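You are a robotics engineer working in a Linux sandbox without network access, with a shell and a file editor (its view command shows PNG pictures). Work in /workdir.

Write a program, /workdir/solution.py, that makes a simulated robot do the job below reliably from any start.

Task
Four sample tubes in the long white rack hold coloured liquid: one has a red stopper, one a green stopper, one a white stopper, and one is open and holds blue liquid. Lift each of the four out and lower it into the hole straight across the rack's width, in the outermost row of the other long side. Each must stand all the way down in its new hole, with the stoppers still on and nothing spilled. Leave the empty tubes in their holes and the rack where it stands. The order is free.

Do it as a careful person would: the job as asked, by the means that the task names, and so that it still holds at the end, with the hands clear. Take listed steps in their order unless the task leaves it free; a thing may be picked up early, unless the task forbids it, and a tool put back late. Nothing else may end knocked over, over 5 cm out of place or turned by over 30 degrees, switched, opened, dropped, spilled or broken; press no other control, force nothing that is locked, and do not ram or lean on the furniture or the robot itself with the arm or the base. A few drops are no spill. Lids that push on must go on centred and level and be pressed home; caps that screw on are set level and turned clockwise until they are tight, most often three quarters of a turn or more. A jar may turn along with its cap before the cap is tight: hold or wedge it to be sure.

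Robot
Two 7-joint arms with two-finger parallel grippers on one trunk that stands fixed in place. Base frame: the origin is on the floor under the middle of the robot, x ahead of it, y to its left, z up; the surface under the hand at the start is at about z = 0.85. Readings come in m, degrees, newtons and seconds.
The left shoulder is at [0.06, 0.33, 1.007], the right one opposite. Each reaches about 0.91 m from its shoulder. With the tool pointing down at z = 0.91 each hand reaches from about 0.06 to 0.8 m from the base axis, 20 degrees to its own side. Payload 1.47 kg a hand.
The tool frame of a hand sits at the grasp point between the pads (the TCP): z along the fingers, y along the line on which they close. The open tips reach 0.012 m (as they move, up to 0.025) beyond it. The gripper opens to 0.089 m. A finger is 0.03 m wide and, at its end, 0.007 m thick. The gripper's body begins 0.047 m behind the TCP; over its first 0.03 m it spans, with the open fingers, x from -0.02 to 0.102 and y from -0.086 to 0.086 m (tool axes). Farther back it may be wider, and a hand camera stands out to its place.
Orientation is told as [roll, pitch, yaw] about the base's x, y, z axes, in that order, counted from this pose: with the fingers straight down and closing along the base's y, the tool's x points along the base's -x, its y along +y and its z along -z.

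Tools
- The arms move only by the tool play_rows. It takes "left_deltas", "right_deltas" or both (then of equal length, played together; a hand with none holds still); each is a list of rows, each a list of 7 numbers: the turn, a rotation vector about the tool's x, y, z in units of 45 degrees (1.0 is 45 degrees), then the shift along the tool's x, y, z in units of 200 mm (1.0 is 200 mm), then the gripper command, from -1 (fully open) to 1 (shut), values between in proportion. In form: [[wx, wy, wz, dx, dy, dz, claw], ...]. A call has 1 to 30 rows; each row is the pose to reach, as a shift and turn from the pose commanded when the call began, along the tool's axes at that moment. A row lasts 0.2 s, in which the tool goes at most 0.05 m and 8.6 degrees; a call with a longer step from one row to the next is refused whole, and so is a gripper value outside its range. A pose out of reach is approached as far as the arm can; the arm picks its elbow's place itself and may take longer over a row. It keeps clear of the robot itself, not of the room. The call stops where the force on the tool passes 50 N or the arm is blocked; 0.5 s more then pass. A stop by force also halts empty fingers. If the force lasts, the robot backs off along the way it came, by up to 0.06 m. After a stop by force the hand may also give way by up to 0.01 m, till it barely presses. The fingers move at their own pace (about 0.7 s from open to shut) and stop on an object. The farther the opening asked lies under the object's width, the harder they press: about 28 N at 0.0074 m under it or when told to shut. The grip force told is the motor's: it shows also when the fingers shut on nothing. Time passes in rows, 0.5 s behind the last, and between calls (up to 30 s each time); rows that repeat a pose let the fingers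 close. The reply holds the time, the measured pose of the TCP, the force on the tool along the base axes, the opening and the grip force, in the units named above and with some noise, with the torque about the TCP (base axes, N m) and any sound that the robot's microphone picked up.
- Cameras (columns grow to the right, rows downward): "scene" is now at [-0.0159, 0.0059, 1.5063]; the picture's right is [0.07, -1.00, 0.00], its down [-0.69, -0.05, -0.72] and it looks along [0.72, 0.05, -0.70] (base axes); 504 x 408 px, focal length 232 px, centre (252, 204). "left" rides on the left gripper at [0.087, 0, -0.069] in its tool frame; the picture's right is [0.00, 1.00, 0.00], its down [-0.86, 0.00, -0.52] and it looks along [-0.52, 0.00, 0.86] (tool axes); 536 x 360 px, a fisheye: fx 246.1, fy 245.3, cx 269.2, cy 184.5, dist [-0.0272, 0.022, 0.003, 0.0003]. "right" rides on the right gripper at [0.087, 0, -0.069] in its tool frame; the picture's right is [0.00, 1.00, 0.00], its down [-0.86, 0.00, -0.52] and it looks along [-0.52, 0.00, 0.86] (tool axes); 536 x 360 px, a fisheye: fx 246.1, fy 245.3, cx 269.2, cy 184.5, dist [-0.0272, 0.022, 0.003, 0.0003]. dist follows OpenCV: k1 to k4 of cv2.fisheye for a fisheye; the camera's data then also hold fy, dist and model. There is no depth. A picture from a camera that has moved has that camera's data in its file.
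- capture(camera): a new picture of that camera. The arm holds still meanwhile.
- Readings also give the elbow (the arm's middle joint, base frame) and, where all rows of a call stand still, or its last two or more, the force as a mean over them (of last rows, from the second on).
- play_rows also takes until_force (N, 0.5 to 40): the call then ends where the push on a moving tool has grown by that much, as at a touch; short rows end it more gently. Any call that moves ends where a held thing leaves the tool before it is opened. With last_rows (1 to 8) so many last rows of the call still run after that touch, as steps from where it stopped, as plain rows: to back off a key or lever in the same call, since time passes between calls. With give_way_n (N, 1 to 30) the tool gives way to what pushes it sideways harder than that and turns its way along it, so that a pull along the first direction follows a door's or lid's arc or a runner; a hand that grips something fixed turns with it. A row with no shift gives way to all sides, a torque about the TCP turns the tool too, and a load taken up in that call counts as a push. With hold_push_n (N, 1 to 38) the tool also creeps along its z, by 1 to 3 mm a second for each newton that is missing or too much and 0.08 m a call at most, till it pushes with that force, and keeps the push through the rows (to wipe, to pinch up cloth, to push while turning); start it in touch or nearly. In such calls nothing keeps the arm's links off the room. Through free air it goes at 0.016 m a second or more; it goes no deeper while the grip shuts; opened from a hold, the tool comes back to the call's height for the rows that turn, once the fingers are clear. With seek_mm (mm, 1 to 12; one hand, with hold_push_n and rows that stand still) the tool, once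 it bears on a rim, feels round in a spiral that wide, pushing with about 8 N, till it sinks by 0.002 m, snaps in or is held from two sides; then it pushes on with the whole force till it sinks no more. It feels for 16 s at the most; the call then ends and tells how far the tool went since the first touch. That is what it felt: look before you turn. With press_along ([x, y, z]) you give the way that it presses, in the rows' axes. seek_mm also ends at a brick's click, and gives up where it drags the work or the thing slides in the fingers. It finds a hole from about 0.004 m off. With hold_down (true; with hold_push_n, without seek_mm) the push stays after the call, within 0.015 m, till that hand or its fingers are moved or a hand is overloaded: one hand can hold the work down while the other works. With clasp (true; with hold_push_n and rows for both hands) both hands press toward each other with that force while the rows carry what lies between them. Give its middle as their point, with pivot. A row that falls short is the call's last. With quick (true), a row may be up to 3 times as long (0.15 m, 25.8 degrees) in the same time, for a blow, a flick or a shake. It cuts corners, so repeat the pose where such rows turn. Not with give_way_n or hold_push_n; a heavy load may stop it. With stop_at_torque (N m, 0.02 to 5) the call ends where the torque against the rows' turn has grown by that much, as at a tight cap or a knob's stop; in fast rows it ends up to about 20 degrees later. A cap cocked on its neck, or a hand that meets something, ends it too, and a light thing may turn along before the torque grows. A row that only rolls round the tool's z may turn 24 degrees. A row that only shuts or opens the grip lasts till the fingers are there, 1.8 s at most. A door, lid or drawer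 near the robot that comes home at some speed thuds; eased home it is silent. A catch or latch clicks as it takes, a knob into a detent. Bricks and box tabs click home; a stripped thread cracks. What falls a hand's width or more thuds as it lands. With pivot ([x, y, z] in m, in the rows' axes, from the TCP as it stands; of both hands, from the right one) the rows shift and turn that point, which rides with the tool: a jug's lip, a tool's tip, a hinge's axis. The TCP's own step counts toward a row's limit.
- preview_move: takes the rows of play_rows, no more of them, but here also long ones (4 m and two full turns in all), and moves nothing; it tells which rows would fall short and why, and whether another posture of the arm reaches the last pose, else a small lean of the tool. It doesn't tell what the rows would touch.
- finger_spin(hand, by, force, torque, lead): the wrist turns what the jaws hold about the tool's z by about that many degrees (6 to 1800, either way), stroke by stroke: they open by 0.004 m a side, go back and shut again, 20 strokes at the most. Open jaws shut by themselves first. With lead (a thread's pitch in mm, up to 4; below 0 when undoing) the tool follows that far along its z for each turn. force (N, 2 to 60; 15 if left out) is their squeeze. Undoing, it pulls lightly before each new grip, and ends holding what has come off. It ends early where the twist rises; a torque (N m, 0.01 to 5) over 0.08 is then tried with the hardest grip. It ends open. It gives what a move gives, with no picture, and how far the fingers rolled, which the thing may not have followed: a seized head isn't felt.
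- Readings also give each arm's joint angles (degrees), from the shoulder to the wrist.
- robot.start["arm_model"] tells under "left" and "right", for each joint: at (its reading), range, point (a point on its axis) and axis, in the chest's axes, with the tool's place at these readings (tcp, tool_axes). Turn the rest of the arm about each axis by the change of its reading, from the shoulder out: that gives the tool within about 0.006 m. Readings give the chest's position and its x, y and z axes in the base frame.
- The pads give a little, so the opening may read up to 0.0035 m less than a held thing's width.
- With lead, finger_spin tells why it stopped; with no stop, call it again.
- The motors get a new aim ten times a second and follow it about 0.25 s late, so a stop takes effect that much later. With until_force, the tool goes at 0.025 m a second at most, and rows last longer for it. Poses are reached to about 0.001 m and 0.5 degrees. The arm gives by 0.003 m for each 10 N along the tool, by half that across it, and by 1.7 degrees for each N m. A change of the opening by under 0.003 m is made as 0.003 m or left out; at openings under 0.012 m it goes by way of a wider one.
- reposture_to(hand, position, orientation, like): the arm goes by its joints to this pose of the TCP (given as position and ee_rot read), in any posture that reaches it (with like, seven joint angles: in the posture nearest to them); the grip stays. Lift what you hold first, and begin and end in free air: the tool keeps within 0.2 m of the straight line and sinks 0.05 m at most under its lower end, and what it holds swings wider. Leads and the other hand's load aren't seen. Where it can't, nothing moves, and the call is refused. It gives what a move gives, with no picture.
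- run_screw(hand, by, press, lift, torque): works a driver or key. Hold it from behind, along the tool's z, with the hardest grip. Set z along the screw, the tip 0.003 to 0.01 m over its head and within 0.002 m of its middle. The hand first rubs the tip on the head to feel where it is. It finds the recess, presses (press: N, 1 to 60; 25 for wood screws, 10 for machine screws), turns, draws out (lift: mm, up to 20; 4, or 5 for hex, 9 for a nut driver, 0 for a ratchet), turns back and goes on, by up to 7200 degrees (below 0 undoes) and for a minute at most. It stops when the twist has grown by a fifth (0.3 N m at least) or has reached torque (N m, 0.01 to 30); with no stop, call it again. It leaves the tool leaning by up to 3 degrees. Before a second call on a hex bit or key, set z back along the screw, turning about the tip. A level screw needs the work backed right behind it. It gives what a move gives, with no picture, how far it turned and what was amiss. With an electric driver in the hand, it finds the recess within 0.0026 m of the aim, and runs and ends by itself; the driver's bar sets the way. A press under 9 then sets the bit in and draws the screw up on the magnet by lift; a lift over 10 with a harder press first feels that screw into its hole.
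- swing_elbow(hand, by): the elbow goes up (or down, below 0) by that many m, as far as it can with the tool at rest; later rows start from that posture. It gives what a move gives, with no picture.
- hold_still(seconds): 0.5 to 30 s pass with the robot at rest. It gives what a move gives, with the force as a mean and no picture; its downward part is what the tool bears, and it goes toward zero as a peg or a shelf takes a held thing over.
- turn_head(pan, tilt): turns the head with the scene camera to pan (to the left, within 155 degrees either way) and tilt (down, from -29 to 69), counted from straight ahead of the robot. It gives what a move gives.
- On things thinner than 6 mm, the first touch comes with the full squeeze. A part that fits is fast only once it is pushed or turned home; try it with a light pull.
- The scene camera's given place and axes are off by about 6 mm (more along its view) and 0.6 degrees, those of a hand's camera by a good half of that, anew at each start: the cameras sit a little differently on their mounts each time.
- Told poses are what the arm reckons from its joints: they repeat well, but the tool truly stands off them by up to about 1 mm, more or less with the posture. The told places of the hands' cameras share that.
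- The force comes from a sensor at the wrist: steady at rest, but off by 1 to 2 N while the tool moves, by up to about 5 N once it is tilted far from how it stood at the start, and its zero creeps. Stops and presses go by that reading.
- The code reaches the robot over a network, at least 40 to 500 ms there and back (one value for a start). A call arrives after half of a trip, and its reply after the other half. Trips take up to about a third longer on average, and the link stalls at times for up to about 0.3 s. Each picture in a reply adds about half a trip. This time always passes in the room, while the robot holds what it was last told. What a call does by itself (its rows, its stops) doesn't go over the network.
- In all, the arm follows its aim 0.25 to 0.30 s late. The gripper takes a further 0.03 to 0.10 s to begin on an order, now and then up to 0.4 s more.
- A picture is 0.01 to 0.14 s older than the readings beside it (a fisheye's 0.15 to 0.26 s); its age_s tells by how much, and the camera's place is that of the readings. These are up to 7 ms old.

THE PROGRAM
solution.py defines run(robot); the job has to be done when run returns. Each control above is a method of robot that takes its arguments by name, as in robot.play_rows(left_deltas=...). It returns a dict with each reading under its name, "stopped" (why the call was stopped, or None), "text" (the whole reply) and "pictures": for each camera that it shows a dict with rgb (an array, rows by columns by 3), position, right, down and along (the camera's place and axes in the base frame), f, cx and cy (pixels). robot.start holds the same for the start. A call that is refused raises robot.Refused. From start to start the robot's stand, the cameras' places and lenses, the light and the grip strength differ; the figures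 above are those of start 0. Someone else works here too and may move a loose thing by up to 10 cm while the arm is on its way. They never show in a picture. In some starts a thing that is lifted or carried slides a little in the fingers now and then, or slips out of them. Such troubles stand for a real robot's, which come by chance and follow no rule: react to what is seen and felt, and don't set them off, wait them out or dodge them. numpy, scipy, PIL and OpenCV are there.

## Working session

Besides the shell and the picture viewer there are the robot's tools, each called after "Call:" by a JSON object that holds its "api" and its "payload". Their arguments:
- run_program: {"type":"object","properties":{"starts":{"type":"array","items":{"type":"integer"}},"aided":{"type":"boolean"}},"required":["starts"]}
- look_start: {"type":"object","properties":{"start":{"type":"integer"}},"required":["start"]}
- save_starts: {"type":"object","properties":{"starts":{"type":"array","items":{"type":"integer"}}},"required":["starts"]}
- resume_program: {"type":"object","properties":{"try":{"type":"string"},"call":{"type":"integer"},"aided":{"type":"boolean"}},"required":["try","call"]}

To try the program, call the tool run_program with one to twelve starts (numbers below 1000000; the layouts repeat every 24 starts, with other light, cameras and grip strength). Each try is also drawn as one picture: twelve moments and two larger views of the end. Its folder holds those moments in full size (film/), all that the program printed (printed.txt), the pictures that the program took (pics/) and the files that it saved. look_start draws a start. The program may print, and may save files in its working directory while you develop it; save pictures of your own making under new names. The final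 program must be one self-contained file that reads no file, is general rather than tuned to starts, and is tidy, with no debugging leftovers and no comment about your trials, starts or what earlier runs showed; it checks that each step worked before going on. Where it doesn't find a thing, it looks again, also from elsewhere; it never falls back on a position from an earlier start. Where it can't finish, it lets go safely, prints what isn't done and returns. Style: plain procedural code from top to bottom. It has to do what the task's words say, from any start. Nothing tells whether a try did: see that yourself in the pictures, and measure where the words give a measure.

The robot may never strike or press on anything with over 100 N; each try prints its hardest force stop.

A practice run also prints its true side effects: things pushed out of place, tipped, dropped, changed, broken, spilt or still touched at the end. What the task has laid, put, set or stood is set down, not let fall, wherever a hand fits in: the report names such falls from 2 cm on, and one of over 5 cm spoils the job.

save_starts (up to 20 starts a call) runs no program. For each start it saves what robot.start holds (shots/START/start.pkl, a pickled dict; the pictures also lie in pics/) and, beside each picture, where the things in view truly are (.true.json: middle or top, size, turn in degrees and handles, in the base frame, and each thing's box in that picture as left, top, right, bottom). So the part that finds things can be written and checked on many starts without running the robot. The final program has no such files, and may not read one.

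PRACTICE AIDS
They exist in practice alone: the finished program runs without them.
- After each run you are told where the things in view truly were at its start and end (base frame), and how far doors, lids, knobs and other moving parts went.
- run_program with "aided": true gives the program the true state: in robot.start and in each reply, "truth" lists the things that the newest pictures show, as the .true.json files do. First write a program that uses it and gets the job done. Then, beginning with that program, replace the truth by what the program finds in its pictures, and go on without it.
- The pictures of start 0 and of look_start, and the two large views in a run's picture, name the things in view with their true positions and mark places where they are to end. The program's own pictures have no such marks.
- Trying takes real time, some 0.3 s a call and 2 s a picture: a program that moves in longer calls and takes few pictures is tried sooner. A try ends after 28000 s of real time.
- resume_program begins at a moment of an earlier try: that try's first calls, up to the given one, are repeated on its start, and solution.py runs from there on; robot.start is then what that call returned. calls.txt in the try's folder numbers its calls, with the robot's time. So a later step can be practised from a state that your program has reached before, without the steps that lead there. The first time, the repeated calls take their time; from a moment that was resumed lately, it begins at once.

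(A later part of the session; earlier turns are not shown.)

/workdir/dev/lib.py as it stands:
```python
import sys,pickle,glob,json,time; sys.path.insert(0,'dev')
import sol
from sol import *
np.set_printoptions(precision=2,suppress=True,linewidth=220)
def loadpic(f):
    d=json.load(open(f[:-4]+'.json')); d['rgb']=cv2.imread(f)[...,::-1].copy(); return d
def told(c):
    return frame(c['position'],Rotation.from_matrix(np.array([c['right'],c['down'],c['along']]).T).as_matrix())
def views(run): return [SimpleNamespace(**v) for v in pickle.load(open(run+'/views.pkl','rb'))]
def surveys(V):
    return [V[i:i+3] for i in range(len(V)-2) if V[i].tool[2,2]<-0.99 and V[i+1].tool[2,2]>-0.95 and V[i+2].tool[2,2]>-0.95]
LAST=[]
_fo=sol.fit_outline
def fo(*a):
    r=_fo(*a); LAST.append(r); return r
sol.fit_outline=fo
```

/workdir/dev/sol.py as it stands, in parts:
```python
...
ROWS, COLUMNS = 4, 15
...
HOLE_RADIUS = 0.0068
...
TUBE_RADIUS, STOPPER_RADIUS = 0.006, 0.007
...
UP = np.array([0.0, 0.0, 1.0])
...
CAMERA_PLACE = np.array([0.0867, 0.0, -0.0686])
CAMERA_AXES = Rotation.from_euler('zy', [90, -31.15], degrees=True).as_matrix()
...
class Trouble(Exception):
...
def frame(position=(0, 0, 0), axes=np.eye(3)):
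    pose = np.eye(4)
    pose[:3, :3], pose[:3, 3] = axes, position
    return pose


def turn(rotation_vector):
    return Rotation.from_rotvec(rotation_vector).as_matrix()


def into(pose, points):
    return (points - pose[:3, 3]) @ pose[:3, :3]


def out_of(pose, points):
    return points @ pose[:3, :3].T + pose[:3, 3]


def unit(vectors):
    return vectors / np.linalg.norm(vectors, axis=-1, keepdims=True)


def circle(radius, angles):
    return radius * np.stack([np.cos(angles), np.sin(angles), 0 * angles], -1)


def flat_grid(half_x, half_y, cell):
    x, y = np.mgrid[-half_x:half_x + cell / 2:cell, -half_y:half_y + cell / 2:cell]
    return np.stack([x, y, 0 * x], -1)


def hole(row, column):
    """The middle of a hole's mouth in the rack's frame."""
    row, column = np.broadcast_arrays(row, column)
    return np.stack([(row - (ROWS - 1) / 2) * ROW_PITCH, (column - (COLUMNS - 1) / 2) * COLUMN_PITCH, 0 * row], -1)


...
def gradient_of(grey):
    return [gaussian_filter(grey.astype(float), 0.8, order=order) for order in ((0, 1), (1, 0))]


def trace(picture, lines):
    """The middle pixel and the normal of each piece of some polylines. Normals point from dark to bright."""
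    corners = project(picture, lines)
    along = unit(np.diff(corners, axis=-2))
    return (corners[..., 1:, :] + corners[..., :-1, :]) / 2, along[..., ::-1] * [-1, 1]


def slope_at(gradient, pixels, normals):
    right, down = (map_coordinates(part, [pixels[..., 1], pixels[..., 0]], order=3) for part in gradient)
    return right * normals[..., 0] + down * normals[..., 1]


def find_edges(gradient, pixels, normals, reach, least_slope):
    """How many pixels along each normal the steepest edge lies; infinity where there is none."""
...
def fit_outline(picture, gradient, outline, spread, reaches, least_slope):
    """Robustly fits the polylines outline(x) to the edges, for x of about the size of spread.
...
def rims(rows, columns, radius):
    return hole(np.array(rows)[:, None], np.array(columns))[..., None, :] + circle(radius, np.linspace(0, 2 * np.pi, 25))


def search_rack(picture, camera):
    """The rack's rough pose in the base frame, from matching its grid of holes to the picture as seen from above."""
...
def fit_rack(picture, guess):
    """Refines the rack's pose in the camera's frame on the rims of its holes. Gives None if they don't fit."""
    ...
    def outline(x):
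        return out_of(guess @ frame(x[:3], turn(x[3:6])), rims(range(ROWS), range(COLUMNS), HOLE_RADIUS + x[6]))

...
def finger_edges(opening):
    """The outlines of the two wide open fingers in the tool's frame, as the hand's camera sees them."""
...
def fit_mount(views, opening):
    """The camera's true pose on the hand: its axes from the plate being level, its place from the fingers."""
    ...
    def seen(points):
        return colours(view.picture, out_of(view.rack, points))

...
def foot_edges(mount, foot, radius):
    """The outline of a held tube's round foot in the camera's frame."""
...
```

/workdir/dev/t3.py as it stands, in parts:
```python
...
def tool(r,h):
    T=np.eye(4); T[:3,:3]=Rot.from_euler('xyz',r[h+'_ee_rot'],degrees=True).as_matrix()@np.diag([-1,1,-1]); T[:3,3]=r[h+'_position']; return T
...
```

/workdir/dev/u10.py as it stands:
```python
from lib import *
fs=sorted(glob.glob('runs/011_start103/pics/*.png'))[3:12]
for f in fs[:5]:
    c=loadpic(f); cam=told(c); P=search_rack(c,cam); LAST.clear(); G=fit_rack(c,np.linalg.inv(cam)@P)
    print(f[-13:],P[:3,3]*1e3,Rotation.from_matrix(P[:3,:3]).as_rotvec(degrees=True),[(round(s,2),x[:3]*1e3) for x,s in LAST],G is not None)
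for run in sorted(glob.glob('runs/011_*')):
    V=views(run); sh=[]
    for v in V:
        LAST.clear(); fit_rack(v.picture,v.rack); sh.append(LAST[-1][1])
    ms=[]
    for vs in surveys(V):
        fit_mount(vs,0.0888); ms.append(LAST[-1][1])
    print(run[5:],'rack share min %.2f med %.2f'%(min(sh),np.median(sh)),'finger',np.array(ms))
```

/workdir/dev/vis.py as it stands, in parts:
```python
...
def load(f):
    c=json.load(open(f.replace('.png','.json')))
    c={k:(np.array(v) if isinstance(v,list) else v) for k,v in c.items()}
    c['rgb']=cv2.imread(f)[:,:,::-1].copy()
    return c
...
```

```bash
cd /workdir; python3 dev/u10.py
```

```text
/003_left.png [453.27 479.31 952.5 ] [0. 0. 0.] [(np.float64(0.24), array([-1.42, -0.13,  1.77]))] False
/007_left.png [463.3  -50.36 947.5 ] [0. 0. 0.] [(np.float64(0.64), array([-0.68,  1.19,  1.09]))] True
011_right.png [465.17 -68.83 952.5 ] [0. 0. 0.] [(np.float64(0.63), array([ 1.12, -0.06, -1.11])), (np.float64(0.67), array([-0.  , -0.01,  0.13]))] True
012_right.png [252.67  36.88 967.5 ] [ 0.  0. 12.] [(np.float64(0.0), array([0., 0., 0.]))] False
015_right.png [465.95 -54.77 952.5 ] [0. 0. 0.] [(np.float64(0.62), array([ 0.2 , -0.06, -1.78]))] True
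011_start101 rack share min 0.56 med 0.71 finger [0.75 0.91 0.85 0.75 0.79]
011_start102 rack share min 0.58 med 0.74 finger [1. 1. 1. 1. 1.]
011_start103 rack share min 0.57 med 0.72 finger [0.75 0.76 0.76 0.6  0.7  0.51 0.86]
011_start104 rack share min 0.60 med 0.76 finger [0.99 0.94 1.   1.   0.91]
011_start105 rack share min 0.62 med 0.76 finger [1. 1. 1. 1. 1.]
011_start106 rack share min 0.57 med 0.70 finger [0.74 0.82 0.89 0.8  0.82]
011_start107 rack share min 0.60 med 0.78 finger [0.97 0.97 0.96 0.99 0.97]
011_start108 rack share min 0.59 med 0.76 finger [0.99 0.88 1.   0.99 1.  ]
```

```bash
cd /workdir; cat > dev/u11.py <<'E'
from lib import *
ims=[]
for run,k in (('runs/011_start103',5),('runs/011_start103',6),('runs/011_start101',0),('runs/011_start106',0)):
    vs=surveys(views(run))[k]; fit_mount(vs,0.0888); x,sh=LAST[-1]
    in_tool = [view.tool[2, :3] for view in vs] + list(np.eye(3)); in_camera = [view.rack[:3, 2] for view in vs] + list(CAMERA_AXES)
    A = Rotation.align_vectors(in_tool, in_camera, [1] * 3 + [0.05] * 3)[0].as_matrix()
    b=np.max([v.picture['rgb'].mean(2) for v in vs],0); c=vs[0].picture
    p,n=trace(c,into(frame(CAMERA_PLACE+x,A),finger_edges(0.0888)))
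    off=find_edges(gradient_of(np.minimum(b,110)),p,n,2,4)
    print(run,x*1e3,sh,np.median(off,1))
    im=cv2.cvtColor(cv2.resize(b[210:340,110:430].astype(np.uint8),None,fx=2.5,fy=2.5,interpolation=cv2.INTER_CUBIC),cv2.COLOR_GRAY2BGR)
    for (u,v),q in zip(p.reshape(-1,2),n.reshape(-1,2)):
        a=(np.array([u-110,v-210])+.5)*2.5; cv2.line(im,a.astype(int),(a+q*5).astype(int),(0,0,255))
    ims.append(im)
cv2.imwrite('view/a.png',np.vstack([np.hstack(ims[:2]),np.hstack(ims[2:4])]))
E
python3 dev/u11.py
```

```text
runs/011_start103 [ 3.73  0.39 -0.31] 0.5125 [-0.66 -0.02 -0.06 -0.59 -0.34  0.64 -0.17 -0.74]
runs/011_start103 [ 3.6   0.44 -0.53] 0.8625 [-0.49 -0.11 -0.07 -0.46 -0.16  0.18  0.01 -0.51]
runs/011_start101 [-0.42  0.49  1.87] 0.75 [-0.8   0.03 -0.01 -0.38 -0.27  0.07 -0.25 -0.78]
runs/011_start106 [-3.36  2.91  2.02] 0.7375 [-0.51 -0.06 -0.06 -0.49 -0.15  0.25 -0.13 -0.71]
```

View /workdir/view/a.png

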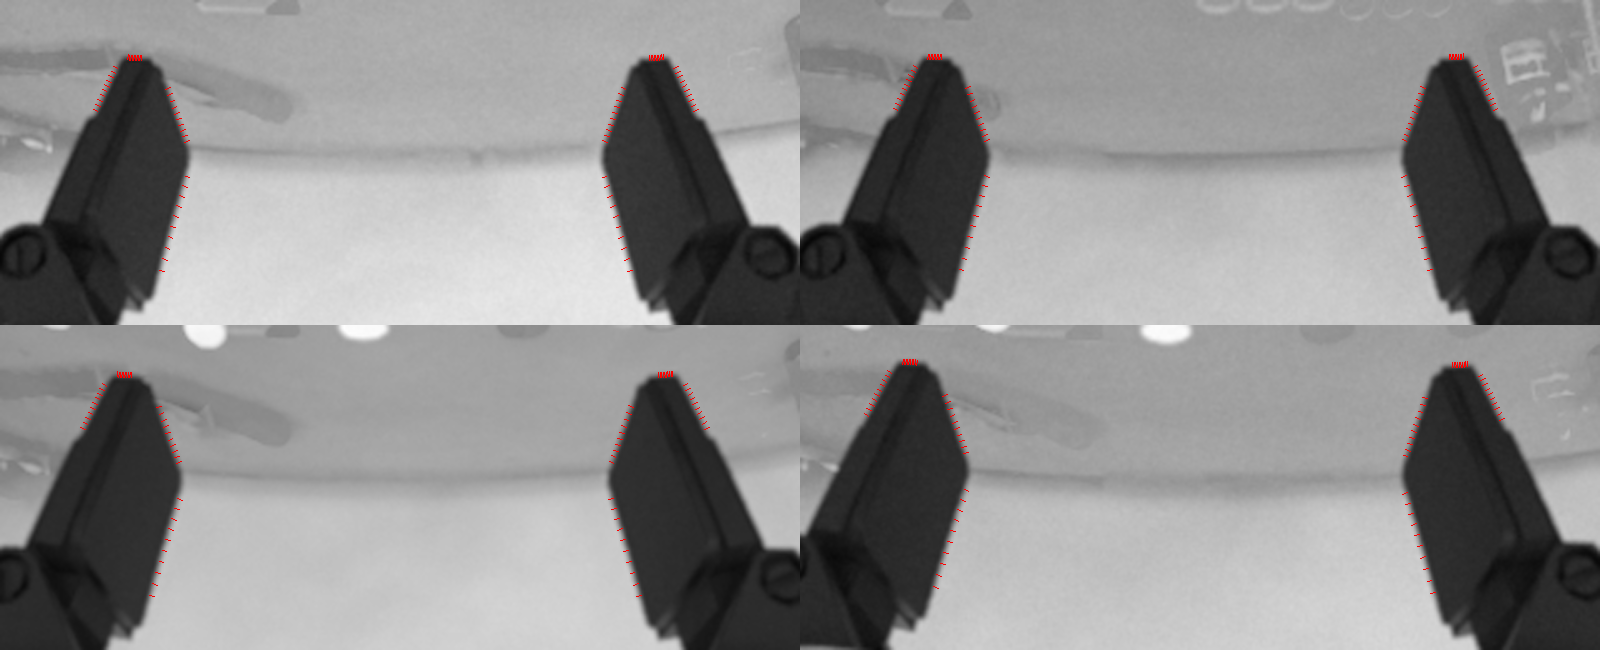

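```bash
cd /workdir; cat > dev/ed.py <<'E'
class Ed:
    def __init__(s,f='dev/sol.py'): s.f=f; s.t=open(f).read()
    def __call__(s,a,b):
        assert s.t.count(a)==1,(s.t.count(a),a)
        s.t=s.t.replace(a,b); open(s.f,'w').write(s.t)
    def between(s,a,b,new):
        i=s.t.index(a); j=s.t.index(b,i) if b else len(s.t)
        s.t=s.t[:i]+new+s.t[j:]; open(s.f,'w').write(s.t)
E
python3 - <<'E'
import sys; sys.path.insert(0,'dev')
from ed import Ed
e=Ed()
e.between('def fit_outline','# Seeing the rack','''def fit_outline(picture, gradient, outline, spread, reaches, least_slope):
    """Robustly fits the polylines outline(x) to the picture's edges, for x of about the size of spread.

    Blur lets dark shapes swell or shrink a little, which is fitted along with x.
    Gives x and the share of the outline that then lies on an edge.
    """
    x = np.zeros(len(spread))
    for reach in reaches:
        pixels, normals = trace(picture, outline(x * spread))
        offsets = find_edges(gradient, pixels, normals, reach, least_slope).ravel()
        found = np.isfinite(offsets)
        shifts = [trace(picture, outline((x + 0.01 * axis) * spread))[0] - pixels for axis in np.eye(len(x))]
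        effects = [(shift * normals).sum(-1).ravel() / 0.01 for shift in shifts]
        jacobian = np.array([*effects, np.full(len(offsets), 0.3)])[:, found]
        misses = offsets[found]
        for _ in range(6):
            weighted = jacobian * 10 / (1 + (5 * misses / reach) ** 2)
            step = np.linalg.solve(weighted @ jacobian.T + np.eye(len(x) + 1), weighted @ offsets[found] - [*x, 0])
            misses = offsets[found] - step @ jacobian
        x += step[:-1]
    return x * spread, np.sum(abs(misses) < 0.5) / len(offsets)


''')
e.between('def rims','def search_rack','''def rims(rows, columns):
    centres = hole(np.array(rows)[:, None], np.array(columns))
    return centres[..., None, :] + circle(HOLE_RADIUS, np.linspace(0, 2 * np.pi, 25))


''')
e("HOLE_RADIUS = 0.0068","HOLE_RADIUS = 0.0067")
e("np.clip(grey - gaussian_filter(grey, 3), -15, 15)","np.clip(grey - gaussian_filter(grey, 3), -8, 8)")
e("cv2.matchTemplate(turned, template, cv2.TM_CCOEFF_NORMED)","cv2.matchTemplate(turned, template, cv2.TM_CCOEFF)")
e.between("    spread = np.array([0.005] * 3","        # The grid repeats",'''    for _ in range(3):
        x, share = fit_outline(picture, gradient,
                               lambda x: out_of(guess @ frame(x[:3], turn(x[3:])), rims(range(ROWS), range(COLUMNS))),
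                               np.repeat([0.005, 0.01], 3), (4, 3, 2, 1.5, 1.5), 0.015)
        guess = guess @ frame(x[:3], turn(x[3:]))
''')
e("rims(range(-3, ROWS + 3), range(-7, COLUMNS + 7), HOLE_RADIUS + x[6])","rims(range(-3, ROWS + 3), range(-7, COLUMNS + 7))")
e("np.minimum(brightest, 110)","np.minimum(brightest, np.median(brightest))")
e.between('def foot_edges','# Moving the hand','''def foot_edges(mount, foot):
    """The outline of the dark part of a held tube's round foot, in the camera's frame."""
    upward = unit(-foot)
    centre = foot + upward * TUBE_RADIUS
    sight = unit(centre - mount[:3, 3])
    side = unit(np.cross(upward, sight))
    bend = centre + circle(0.95 * TUBE_RADIUS, np.linspace(0, np.pi, 19)) @ [side, np.cross(side, sight), sight]
    wall = np.linspace(0.003, 0.03, 10)[:, None] * upward
    return into(mount, np.concatenate([bend[0] + wall[::-1], bend, bend[-1] + wall]))


def find_foot(picture, mount, depth):
    """Where the held tube's foot, known to lie at this depth, is in the tool's frame, or None if it isn't seen."""
    gradient = gradient_of(picture['rgb'].min(2))
    guesses = flat_grid(0.025, 0.005, 0.001).reshape(-1, 3) + UP * depth
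    outlines = np.array([foot_edges(mount, guess) for guess in guesses])
    guess = guesses[slope_at(gradient, *trace(picture, outlines)).sum(1).argmax()]
    shift, share = fit_outline(picture, gradient, lambda x: foot_edges(mount, guess + [*x, 0]),
                               np.full(2, 0.002), (2.5, 2, 1.5), 5)
    return guess + [*shift, 0] if share > 0.6 else None


''')
E
cat > dev/u12.py <<'E'
from lib import *
S=[]
for run in sorted(glob.glob('runs/0*/views.pkl')):
    for vs in surveys(views(run[:-10]))[:2]: S.append((run[5:-10],vs))
for run,V in pickle.load(open('dev/views.pkl','rb')).items():
    vs=[v for v in V if v.tag=='survey']; S.append((run,[vs[0],vs[1],vs[3]]))
R=[]
for run,vs in S:
    for v in vs: v.rack=fit_rack(v.picture,v.rack)
    M=fit_mount(vs,0.0888); sh=LAST[-1][1]
    b=np.max([v.picture['rgb'].mean(2) for v in vs],0); c=vs[0].picture
    off=np.median(find_edges(gradient_of(np.minimum(b,np.median(b))),*trace(c,into(M,finger_edges(0.0888))),2,4),1)
    p=np.mean([(v.tool@M@v.rack)[:3,3] for v in vs],0)*1e3; p[1]=(p[1]+25)%50-25
    R.append(np.r_[p,sh,off,np.median(b)])
R=np.array(R); print(R.mean(0),R.std(0),R.min(0),R.max(0),sep='\n')
E
python3 dev/u12.py
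cat > dev/u13.py <<'E'
from lib import *
fs=sorted(glob.glob('runs/011_start103/pics/*.png'))[3:8]
cs=[loadpic(f) for f in fs]+[pickle.load(open('shots/%d/start.pkl'%n,'rb'))['pictures'][h] for n in range(24) for h in('left','right')]
o=[]
for c in cs:
    cam=told(c); P=search_rack(c,cam); LAST.clear(); G=fit_rack(c,np.linalg.inv(cam)@P)
    o.append('%.2f%s'%(LAST[-1][1],'' if G is not None and abs((cam@G)[0,3]-0.464)<0.013 and abs(((cam@G)[1,3]+.025)%.05-.025)<0.009 else '!'))
print(*o)
# wrong locks
rng=np.random.default_rng(0); V=views('runs/011_start103')+views('runs/011_start107'); good=[];bad=[]
for k in range(150):
    v=V[rng.integers(len(V))]; d=frame(rng.normal(size=3)*[.01,.02,.002],turn(UP*rng.normal()*0.04)); LAST.clear()
    G=fit_rack(v.picture,v.rack@d)
    if G is None: bad.append(LAST[-1][1]); continue
    err=np.linalg.norm(out_of(G,hole(0,7))-out_of(v.rack,hole(0,7)))*1e3
    good.append((LAST[-1][1],err))
good=np.array(good); print(len(good),'accepted; worst',good[np.argsort(-good[:,1])[:8]],'rejected shares',np.sort(bad)[-12:])
E
python3 dev/u13.py
```

```text
[463.69  -0.48 952.63   0.99   0.27   0.17   0.28   0.25   0.26   0.3    0.28   0.23 149.71]
[ 0.24  0.34  0.31  0.02  0.16  0.22  0.14  0.17  0.12  0.26  0.14  0.15 10.88]
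[463.17  -1.19 952.09   0.88  -0.    -0.37   0.02  -0.03   0.05  -0.2   -0.01  -0.05 128.  ]
[464.2    0.34 953.91   1.     0.61   0.69   0.56   0.52   0.51   1.01   0.51   0.57 169.33]
0.15! 0.64 0.67 0.66 0.62 0.79 0.83 0.73 0.85 0.81 0.83 0.83 0.85 0.80 0.83 0.81 0.85 0.82 0.87 0.85 0.86 0.84 0.85 0.82 0.90 0.71 0.85 0.83 0.81 0.79 0.82 0.83 0.81 0.79 0.84 0.81 0.89 0.82 0.85 0.80 0.87 0.81 0.83 0.84 0.75 0.83 0.84 0.82 0.80 0.82 0.82 0.80 0.84
42 accepted; worst [[0.64 0.13]
 [0.64 0.12]
 [0.64 0.12]
 [0.8  0.06]
 [0.78 0.06]
 [0.78 0.06]
 [0.75 0.04]
 [0.79 0.04]] rejected shares [0.19 0.2  0.21 0.21 0.21 0.21 0.22 0.23 0.24 0.25 0.27 0.48]
```

```bash
cd /workdir && wc -l dev/sol.py && cat dev/sol.py
```

```text
566 dev/sol.py
"""Moves the four sample tubes straight across the rack with one hand, guided by that hand's camera.

Poses are 4 x 4 matrices and lengths are in metres. The rack's frame lies in the middle of its top
plate: x across the rows, away from the robot, y along them, z up. A place is (row, column).
"""
from types import SimpleNamespace

import cv2
import numpy as np
from scipy.ndimage import gaussian_filter, map_coordinates
from scipy.spatial.transform import Rotation

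# The rack and its tubes. Tops are heights over the plate for a tube that stands all the way down.
BENCH_HEIGHT = 0.85
RACK_HEIGHT = 0.1025
ROWS, COLUMNS = 4, 15
ROW_PITCH, COLUMN_PITCH = 0.02162, 0.01522
HOLE_RADIUS = 0.0067
HOLE_DEPTH = 0.0645
TUBE_RADIUS, STOPPER_RADIUS = 0.006, 0.007
TUBE_TOP = 0.0355
STOPPER_TOP = 0.0465
OUTER_PLACES = [(row, column) for row in (0, ROWS - 1) for column in range(COLUMNS)]

# The least score by which each sample counts as seen.
SAMPLES = {'red-stoppered': 0.35, 'green-stoppered': 0.2, 'white-stoppered': 0.8, 'open blue': 0.1}

# The hand.
UP = np.array([0.0, 0.0, 1.0])
TOOL_DOWN = np.diag([-1.0, 1.0, -1.0])
CAMERA_PLACE = np.array([0.0867, 0.0, -0.0686])
CAMERA_AXES = Rotation.from_euler('zy', [90, -31.15], degrees=True).as_matrix()
WIDE, NARROW = 0.089, 0.026
SQUEEZE = 0.002
SIDES = {'left': 1, 'right': -1}

# Places of the TCP over the bench, for the left hand; the right one mirrors them.
PARKED = (0.33, 0.36, 1.2)
LOOKOUTS = [(0.42, 0.05, 1.2), (0.58, 0.15, 1.2), (0.5, 0.35, 1.2), (0.3, 0.2, 1.2)]

# Views of the rack: the TCP's place in the rack's frame, and the tool's pitch in degrees.
SURVEY = [((0.01, 0.0, 0.13), 0), ((-0.012, 0.05, 0.1), -25), ((-0.012, -0.05, 0.1), -25)]

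# Heights over the plate. In the end columns the fingertips have to stay above the rack's end wall.
TCP_CLEAR = 0.09
TCP_GRIP, TCP_GRIP_AT_END = 0.0345, 0.042
FOOT_CLEAR, FOOT_NEAR = 0.055, 0.008

# Sideways offsets, tried in turn while the foot catches on a hole's rim.
NUDGES = 0.0008 * np.array([(0, 0, 0), (0, 0, 0), (1, 0, 0), (-1, 0, 0), (0, 1, 0), (0, -1, 0),
                            (1.5, 1, 0), (-1.5, -1, 0), (1.5, -1, 0), (-1.5, 1, 0)])


class Trouble(Exception):
    """A step did not work."""


# Geometry

def frame(position=(0, 0, 0), axes=np.eye(3)):
    pose = np.eye(4)
    pose[:3, :3], pose[:3, 3] = axes, position
    return pose


def turn(rotation_vector):
    return Rotation.from_rotvec(rotation_vector).as_matrix()


def into(pose, points):
    return (points - pose[:3, 3]) @ pose[:3, :3]


def out_of(pose, points):
    return points @ pose[:3, :3].T + pose[:3, 3]


def unit(vectors):
    return vectors / np.linalg.norm(vectors, axis=-1, keepdims=True)


def circle(radius, angles):
    return radius * np.stack([np.cos(angles), np.sin(angles), 0 * angles], -1)


def flat_grid(half_x, half_y, cell):
    x, y = np.mgrid[-half_x:half_x + cell / 2:cell, -half_y:half_y + cell / 2:cell]
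    return np.stack([x, y, 0 * x], -1)


def hole(row, column):
    """The middle of a hole's mouth in the rack's frame."""
    row, column = np.broadcast_arrays(row, column)
    return np.stack([(row - (ROWS - 1) / 2) * ROW_PITCH, (column - (COLUMNS - 1) / 2) * COLUMN_PITCH, 0 * row], -1)


# Fitting outlines to pictures

def project(picture, points):
    """The pixels of points in the camera's frame, through the fisheye lens."""
    radius = np.hypot(points[..., 0], points[..., 1]) + 1e-12
    angle = np.arctan2(radius, points[..., 2])
    bent = angle * np.polyval([*picture['dist'][::-1], 1], angle ** 2)
    return points[..., :2] * (bent / radius)[..., None] * [picture['f'], picture['fy']] + [picture['cx'], picture['cy']]


def colours(picture, points):
    """The colours seen at a two-dimensional array of points in the camera's frame."""
    pixels = project(picture, points).astype(np.float32)
    return cv2.remap(picture['rgb'], pixels[..., 0], pixels[..., 1], cv2.INTER_LINEAR).astype(np.float32)


def gradient_of(grey):
    return [gaussian_filter(grey.astype(float), 0.8, order=order) for order in ((0, 1), (1, 0))]


def trace(picture, lines):
    """The middle pixel and the normal of each piece of some polylines. Normals point from dark to bright."""
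    corners = project(picture, lines)
    along = unit(np.diff(corners, axis=-2))
    return (corners[..., 1:, :] + corners[..., :-1, :]) / 2, along[..., ::-1] * [-1, 1]


def slope_at(gradient, pixels, normals):
    right, down = (map_coordinates(part, [pixels[..., 1], pixels[..., 0]], order=3) for part in gradient)
    return right * normals[..., 0] + down * normals[..., 1]


def find_edges(gradient, pixels, normals, reach, least_slope):
    """How many pixels along each normal the steepest edge lies; infinity where there is none."""
    steps = np.arange(-reach, reach + 0.01, 0.5)
    slopes = slope_at(gradient, pixels[..., None, :] + normals[..., None, :] * steps[:, None], normals[..., None, :])
    peak = slopes[..., 1:-1].argmax(-1)
    before, top, after = (np.take_along_axis(slopes, peak[..., None] + k, -1)[..., 0] for k in range(3))
    offsets = steps[peak + 1] + 0.25 * (after - before) / np.maximum(2 * top - before - after, 1e-6)
    return np.where((top > least_slope) & (top > before) & (top > after), offsets, np.inf)


def fit_outline(picture, gradient, outline, spread, reaches, least_slope):
    """Robustly fits the polylines outline(x) to the picture's edges, for x of about the size of spread.

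    Blur lets dark shapes swell or shrink a little, which is fitted along with x.
    Gives x and the share of the outline that then lies on an edge.
    """
    x = np.zeros(len(spread))
    for reach in reaches:
        pixels, normals = trace(picture, outline(x * spread))
        offsets = find_edges(gradient, pixels, normals, reach, least_slope).ravel()
        found = np.isfinite(offsets)
        shifts = [trace(picture, outline((x + 0.01 * axis) * spread))[0] - pixels for axis in np.eye(len(x))]
        effects = [(shift * normals).sum(-1).ravel() / 0.01 for shift in shifts]
        jacobian = np.array([*effects, np.full(len(offsets), 0.3)])[:, found]
        misses = offsets[found]
        for _ in range(6):
            weighted = jacobian * 10 / (1 + (5 * misses / reach) ** 2)
            step = np.linalg.solve(weighted @ jacobian.T + np.eye(len(x) + 1), weighted @ offsets[found] - [*x, 0])
            misses = offsets[found] - step @ jacobian
        x += step[:-1]
    return x * spread, np.sum(abs(misses) < 0.5) / len(offsets)


# Seeing the rack

def rims(rows, columns):
    centres = hole(np.array(rows)[:, None], np.array(columns))
    return centres[..., None, :] + circle(HOLE_RADIUS, np.linspace(0, 2 * np.pi, 25))


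def search_rack(picture, camera):
    """The rack's rough pose in the base frame, from matching its grid of holes to the picture as seen from above."""
    cell = 0.002
    plate, area = flat_grid(0.042, 0.116, cell), flat_grid(0.26, 0.26, cell)
    centres = hole(np.arange(ROWS)[:, None], np.arange(COLUMNS)).reshape(-1, 3)
    gap = np.linalg.norm(plate[:, :, None] - centres, axis=-1).min(-1) - HOLE_RADIUS
    template = np.clip(gap / cell + 0.5, 0, 1).astype(np.float32)
    best, pose = -np.inf, None
    for height in BENCH_HEIGHT + RACK_HEIGHT + np.arange(-0.015, 0.016, 0.005):
        middle = camera[:3, 3] + camera[:3, 2] * (height - camera[2, 3]) / camera[2, 2]
        grey = colours(picture, into(camera, middle + area)).mean(2)
        detail = np.clip(grey - gaussian_filter(grey, 3), -8, 8)
        for yaw in range(-90, 90, 3):
            turned = cv2.warpAffine(detail, cv2.getRotationMatrix2D([len(area) // 2] * 2, -yaw, 1), detail.shape)
            _, score, _, (j, i) = cv2.minMaxLoc(cv2.matchTemplate(turned, template, cv2.TM_CCOEFF))
            if score > best:
                best, pose = score, frame(middle, turn(UP * np.radians(yaw))) @ frame(area[i, j] - plate[0, 0])
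    return pose


def fit_rack(picture, guess):
    """Refines the rack's pose in the camera's frame on the rims of its holes. Gives None if they don't fit."""
    gradient = gradient_of(np.log(np.maximum(picture['rgb'].mean(2), 60)))
    for _ in range(3):
        x, share = fit_outline(picture, gradient,
                               lambda x: out_of(guess @ frame(x[:3], turn(x[3:])), rims(range(ROWS), range(COLUMNS))),
                               np.repeat([0.005, 0.01], 3), (4, 3, 2, 1.5, 1.5), 0.015)
        guess = guess @ frame(x[:3], turn(x[3:]))
        # The grid repeats, so make sure that no shift by whole holes covers more rims.
        beyond = out_of(guess, rims(range(-3, ROWS + 3), range(-7, COLUMNS + 7)))
        seen = np.mean(abs(find_edges(gradient, *trace(picture, beyond), 1.5, 0.015)) < 0.5, -1)
        covered = np.lib.stride_tricks.sliding_window_view(seen ** 2, (ROWS, COLUMNS)).sum((2, 3))
        if covered.max() < covered[3, 7] + 0.5:
            return guess if share > 0.5 else None
        guess = guess @ frame(hole(*np.unravel_index(covered.argmax(), covered.shape)) - hole(3, 7))
    return None


def finger_edges(opening):
    """The outlines of the two wide open fingers in the tool's frame, as the hand's camera sees them."""
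    ends = np.array([[(0.017, 0.0062, 0.0062), (0.017, 0.0062, -0.0058)],
                     [(0.017, 0.002, 0.0082), (0.017, 0.0052, 0.0082)],
                     [(-0.009, 0, 0.0099), (0.009, 0, 0.0099)],
                     [(-0.0134, 0, -0.02), (-0.0134, 0, 0.006)]]) + [0, opening / 2, 0]
    lines = np.linspace(ends[:, 0], ends[:, 1], 11, axis=1)
    return np.concatenate([lines[:, ::-1], lines * [1, -1, 1]])


def fit_mount(views, opening):
    """The camera's true pose on the hand: its axes from the plate being level, its place from the fingers."""
    in_tool = [view.tool[2, :3] for view in views] + list(np.eye(3))
    in_camera = [view.rack[:3, 2] for view in views] + list(CAMERA_AXES)
    axes = Rotation.align_vectors(in_tool, in_camera, [1] * len(views) + [0.05] * 3)[0].as_matrix()
    # Only the fingers are dark in all the views.
    brightest = np.max([view.picture['rgb'].mean(2) for view in views], 0)
    shift, share = fit_outline(views[0].picture, gradient_of(np.minimum(brightest, np.median(brightest))),
                               lambda x: into(frame(CAMERA_PLACE + x, axes), finger_edges(opening)),
                               np.full(3, 0.005), (20, 14, 10, 6, 4, 2, 1.5), 4)
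    return frame(CAMERA_PLACE + shift, axes) if share > 0.6 else None


# Seeing the tubes

def purity(rgb, channel):
    """How far one colour channel stands out over the other two, as the upper quartile of each row of colours."""
    others = np.delete(rgb, channel, -1).max(-1)
    return np.percentile((rgb[..., channel] - others) / (rgb[..., channel] + 0.1), 75, axis=-1)


def sample_scores(view):
    """For each sample, how much each outer hole looks as if that sample stood in it."""
    def seen(points):
        return colours(view.picture, out_of(view.rack, points))

    plate = np.percentile(seen(hole(np.arange(ROWS - 1)[:, None] + 0.5, np.arange(COLUMNS))), 70, axis=(0, 1))
    mouths = hole(*np.transpose(OUTER_PLACES))[:, None]
    disc = np.concatenate([circle(radius, np.arange(12) * np.pi / 6) for radius in (0.002, 0.0045)])
    stopper = seen(mouths + disc + UP * STOPPER_TOP) / plate
    sight = into(view.rack, np.zeros(3)) - mouths
    wall = circle(TUBE_RADIUS, np.arctan2(sight[..., 1], sight[..., 0]) + np.linspace(-0.8, 0.8, 7))
    liquid = seen(np.hstack([mouths + wall + UP * height for height in np.linspace(0, 0.007, 8)])) / plate
    dark, bright = np.percentile(stopper.min(-1), [15, 85], axis=1)
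    return purity(stopper, 0), purity(stopper, 1), dark - (bright - dark), purity(liquid, 2)


def find_samples(views):
    """The places of the samples that the views agree on."""
    places = {}
    for (name, least), scores in zip(SAMPLES.items(), np.mean([sample_scores(view) for view in views], 0)):
        score, place = max(pair for pair in zip(scores, OUTER_PLACES) if pair[1] not in places.values())
        if score > least:
            places[name] = place
    return places


def tube_profile(picture, mount, start, length):
    """The colour pattern down a held tube's near side (lip, label, liquid), in steps of a quarter millimetre."""
    depths = start + np.arange(0, length, 0.00025)
    wall = circle(TUBE_RADIUS, np.radians(np.linspace(-45, 45, 19))) + depths[:, None, None] * UP
    profile = np.log(colours(picture, into(mount, wall)).mean(1) + 10)
    return profile - gaussian_filter(profile, (16, 0))


def find_slide(picture, mount, tube):
    """How far the tube has slid down in the fingers since it was gripped, or None if it isn't seen."""
    before = tube_profile(tube.picture, mount, tube.lip - 0.004, 0.032)
    now = tube_profile(picture, mount, tube.lip - 0.014, 0.072)
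    scores = cv2.matchTemplate(now, before, cv2.TM_CCOEFF_NORMED).ravel()
    return scores.argmax() * 0.00025 - 0.01 if scores.max() > 0.7 else None


def foot_edges(mount, foot):
    """The outline of the dark part of a held tube's round foot, in the camera's frame."""
    upward = unit(-foot)
    centre = foot + upward * TUBE_RADIUS
    sight = unit(centre - mount[:3, 3])
    side = unit(np.cross(upward, sight))
    bend = centre + circle(0.95 * TUBE_RADIUS, np.linspace(0, np.pi, 19)) @ [side, np.cross(side, sight), sight]
    wall = np.linspace(0.003, 0.03, 10)[:, None] * upward
    return into(mount, np.concatenate([bend[0] + wall[::-1], bend, bend[-1] + wall]))


def find_foot(picture, mount, depth):
    """Where the held tube's foot, known to lie at this depth, is in the tool's frame, or None if it isn't seen."""
    gradient = gradient_of(picture['rgb'].min(2))
    guesses = flat_grid(0.025, 0.005, 0.001).reshape(-1, 3) + UP * depth
    outlines = np.array([foot_edges(mount, guess) for guess in guesses])
    guess = guesses[slope_at(gradient, *trace(picture, outlines)).sum(1).argmax()]
    shift, share = fit_outline(picture, gradient, lambda x: foot_edges(mount, guess + [*x, 0]),
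                               np.full(2, 0.002), (2.5, 2, 1.5), 5)
    return guess + [*shift, 0] if share > 0.6 else None


# Moving the hand

def reading(rig, name):
    return rig.readings[f'{rig.hand}_{name}']


def tool_pose(rig):
    axes = Rotation.from_euler('xyz', reading(rig, 'ee_rot'), degrees=True).as_matrix() @ TOOL_DOWN
    return frame(reading(rig, 'position'), axes)


def use_hand(rig, hand):
    rig.hand = hand
    rig.aim, rig.opening, rig.mount = tool_pose(rig), WIDE, frame(CAMERA_PLACE, CAMERA_AXES)


def try_move(rig, goal, step=0.04, **guard):
    """Moves the hand straight to a pose and lets it settle. Tells whether it got there without a stop."""
    change = np.linalg.inv(rig.aim) @ goal
    shift, twist = change[:3, 3], Rotation.from_matrix(change[:3, :3]).as_rotvec(degrees=True)
    count = int(np.clip(np.ceil(max(np.linalg.norm(shift) / step, np.linalg.norm(twist) / 8)), 1, 28))
    parts = [*(np.arange(count) + 1) / count, 1, 1]
    rows = [np.r_[twist * part / 45, shift * part / 0.2, 1 - 2 * rig.opening / WIDE].tolist() for part in parts]
    rig.readings = rig.robot.play_rows(**{f'{rig.hand}_deltas': rows}, **guard)
    reached = tool_pose(rig)
    arrived = not rig.readings['stopped'] and np.linalg.norm(reached[:3, 3] - goal[:3, 3]) < 0.004
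    rig.aim = goal if arrived else reached
    return arrived


def move(rig, goal, step=0.04, **guard):
    if not try_move(rig, goal, step, **guard):
        raise Trouble(f"the hand fell short ({rig.readings['stopped'] or 'out of reach'})")


def set_fingers(rig, opening):
    rig.opening = opening
    try_move(rig, rig.aim)


def holds_tube(rig):
    return rig.opening < NARROW and rig.opening + 0.0007 < reading(rig, 'width') < 0.017


def over_bench(rig, place):
    return frame(np.multiply(place, [1, SIDES[rig.hand], 1]), TOOL_DOWN)


def over_rack(rig, point, pitch=0):
    """The tool's pose at a point of the rack's frame, pointing down, with the fingers closing along the rows."""
    yaw = np.degrees(np.arctan2(rig.rack[1, 0], rig.rack[0, 0]))
    axes = Rotation.from_euler('yz', [pitch, yaw], degrees=True).as_matrix() @ TOOL_DOWN
    return frame(out_of(rig.rack, np.multiply(point, [1, 1, 0])) + UP * point[2], axes)


def upright_at(rig, tube, point):
    """The tool's pose that holds the tube upright with its foot at a point of the rack's frame."""
    return over_rack(rig, point) @ frame(axes=turn(np.cross(unit(tube.foot), UP))) @ frame(-tube.foot)


def offset_from(rig, place, point=np.zeros(3)):
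    """Where a point of the tool's frame is, counted from a hole's mouth along the rack's axes."""
    return into(rig.rack, out_of(tool_pose(rig), point)) - hole(*place)


def rise(rig, height, **guard):
    """Takes the TCP straight up until it is at least this far over the plate."""
    lift = rig.rack[2, 3] + height - rig.aim[2, 3]
    if lift > 0.001:
        move(rig, frame(UP * lift) @ rig.aim, 0.01, **guard)


# Looking

def look(rig):
    """Takes a picture and measures the rack in it anew, searching all of the picture if it has moved."""
    picture = rig.robot.capture(camera=rig.hand)['pictures'][rig.hand]
    tool = tool_pose(rig)
    camera = tool @ rig.mount
    seen = None if rig.rack is None else fit_rack(picture, np.linalg.inv(camera) @ rig.rack)
    if seen is None:
        seen = fit_rack(picture, np.linalg.inv(camera) @ search_rack(picture, camera))
    if seen is None:
        raise Trouble('the rack is not in view')
    rig.rack = camera @ seen
    return SimpleNamespace(picture=picture, tool=tool, rack=seen)


def look_around(rig):
    """Looks for the rack from where the hand is and then from the lookouts. Tells whether it was found."""
    for lookout in [None, *LOOKOUTS]:
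        try:
            if lookout:
                move(rig, over_bench(rig, lookout))
            look(rig)
            return True
        except Trouble:
            continue
    return False


def choose_hand(rig):
    """Finds the rack, parks the hand on the other side and takes up the hand on the rack's side."""
    for hand in SIDES:
        use_hand(rig, hand)
        move(rig, over_bench(rig, PARKED))
    for hand in SIDES:
        use_hand(rig, hand)
        if look_around(rig):
            break
        move(rig, over_bench(rig, PARKED))
    else:
        raise Trouble('the rack was not found')
    nearer = 'left' if rig.rack[1, 3] > 0.02 else 'right'
    if nearer != rig.hand:
        move(rig, over_bench(rig, PARKED))
        use_hand(rig, nearer)


def survey(rig, wanted):
    """Views the rack from several sides, and again from other places until the wanted samples are seen."""
    places = {}
    for shift in ((0, 0, 0), (-0.015, 0.02, 0), (-0.03, -0.02, 0.01)):
        try:
            rig.opening = WIDE
            views = []
            for point, pitch in SURVEY:
                move(rig, over_rack(rig, np.add(point, shift), pitch))
                views.append(look(rig))
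        except Trouble:
            if not look_around(rig):
                break
            continue
        mount = fit_mount(views, reading(rig, 'width'))
        if mount is not None:
            rig.mount, rig.rack = mount, views[-1].tool @ mount @ views[-1].rack
            places = find_samples(views)
            if set(wanted) <= set(places):
                break
    return places


# Handling a tube

def grip(rig, name, place):
    """Grips the top of the tube that stands at a place, and notes how it sits in the hand."""
    grip_height = TCP_GRIP_AT_END if place[1] in (0, COLUMNS - 1) else TCP_GRIP
    rig.opening = NARROW
    for _ in range(4):
        rise(rig, TCP_CLEAR)
        move(rig, over_rack(rig, hole(*place) + UP * TCP_CLEAR))
        look(rig)
        if np.hypot(*offset_from(rig, place)[:2]) > 0.003:
            continue
        move(rig, over_rack(rig, hole(*place) + UP * grip_height), 0.005, until_force=4)
        look(rig)
        if all(abs(offset_from(rig, place) - UP * grip_height) < [0.002, 0.001, 0.0015]):
            break
    else:
        raise Trouble('the fingers could not be centred on the tube')
    set_fingers(rig, 2 * (STOPPER_RADIUS if 'stopper' in name else TUBE_RADIUS) - SQUEEZE)
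    if not holds_tube(rig):
        raise Trouble('the fingers found no tube')
    picture = look(rig).picture
    height = offset_from(rig, place)[2]
    return SimpleNamespace(source=place, picture=picture, lip=height - TUBE_TOP, foot=UP * (height + HOLE_DEPTH))


def watch(rig, tube, foot_in_view=True):
    """Measures the rack and the held tube's foot anew. Tells whether the tube was seen."""
    if not holds_tube(rig):
        raise Trouble('the tube has left the fingers')
    picture = look(rig).picture
    slide = find_slide(picture, rig.mount, tube)
    if slide is None:
        return False
    tube.foot[2] = tube.lip + TUBE_TOP + HOLE_DEPTH + slide
    foot = find_foot(picture, rig.mount, tube.foot[2]) if foot_in_view else tube.foot
    if foot is not None:
        tube.foot = foot
    return foot is not None


def line_up(rig, tube, place, height):
    """Brings the foot to a height over a hole. Only the tube's own hole is approached without seeing the foot."""
    for _ in range(4):
        move(rig, upright_at(rig, tube, hole(*place) + UP * height), 0.01)
        seen = watch(rig, tube) or place == tube.source
        miss = np.linalg.norm(offset_from(rig, place, tube.foot) - UP * height)
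        if seen and miss < 0.0015 + 0.04 * height:
            return
        if miss > 0.008:
            rise(rig, FOOT_CLEAR + tube.foot[2])
            move(rig, upright_at(rig, tube, hole(*place) + UP * FOOT_CLEAR), 0.01)
    raise Trouble('the tube could not be lined up with the hole')


def stand(rig, tube, place):
    """Lifts the held tube clear of the others, carries it over a hole and lowers it to the hole's floor."""
    rise(rig, FOOT_CLEAR + tube.foot[2], until_force=4)
    if not holds_tube(rig):
        raise Trouble('the tube has left the fingers')
    line_up(rig, tube, place, FOOT_CLEAR)
    for nudge in NUDGES:
        line_up(rig, tube, place, FOOT_NEAR)
        mouth = hole(*place) + nudge
        try_move(rig, upright_at(rig, tube, mouth + UP * 0.003), 0.002, until_force=2)
        for depth in (0.022, 0.046, HOLE_DEPTH + 0.004):
            if not try_move(rig, upright_at(rig, tube, mouth - UP * depth), 0.001, until_force=1.5):
                break
        if depth > 0.03:
            watch(rig, tube, foot_in_view=False)
            if offset_from(rig, place, tube.foot)[2] < 0.003 - HOLE_DEPTH:
                return
        rise(rig, FOOT_NEAR + tube.foot[2])
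    raise Trouble('the tube does not go down the hole')


def transfer(rig, name, source, goal):
    """Moves one tube. If that fails it is stood back where it came from, or else in a hole between the two."""
    tube = grip(rig, name, source)
    for place in (goal, source, *[(row, source[1]) for row in range(1, ROWS - 1)]):
        try:
            stand(rig, tube, place)
            break
        except Trouble as trouble:
            print(f'At hole {place}: {trouble}.')
            if not holds_tube(rig):
                break
    else:
        return False
    return True


def let_go(rig):
    """Takes the load off the tube, opens the fingers and draws them straight up."""
    rig.opening = NARROW
    try_move(rig, tool_pose(rig))
    rise(rig, TCP_CLEAR)


def run(robot):
    rig = SimpleNamespace(robot=robot, readings=robot.start, rack=None)
    places, goals = {}, {}
    try:
        choose_hand(rig)
        places = survey(rig, SAMPLES)
        goals = {name: (ROWS - 1 - row, column) for name, (row, column) in places.items()}
        for name in sorted(goals, key=goals.get):
            for _ in range(3):
                if places.get(name) in (None, goals[name]):
                    break
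                try:
                    if not transfer(rig, name, places[name], goals[name]):
                        print('Still held.')
                        return
                except Trouble as trouble:
                    print(f'The {name} tube: {trouble}.')
                let_go(rig)
                places = survey(rig, goals)
        move(rig, over_bench(rig, PARKED))
    except (Trouble, robot.Refused) as trouble:
        print(f'Stopped: {trouble}.')
    undone = [name for name in SAMPLES if name not in places or places[name] != goals[name]]
    print(f"Not done: the {', '.join(undone)} tube." if undone else 'All four tubes stand in their new holes.')
```

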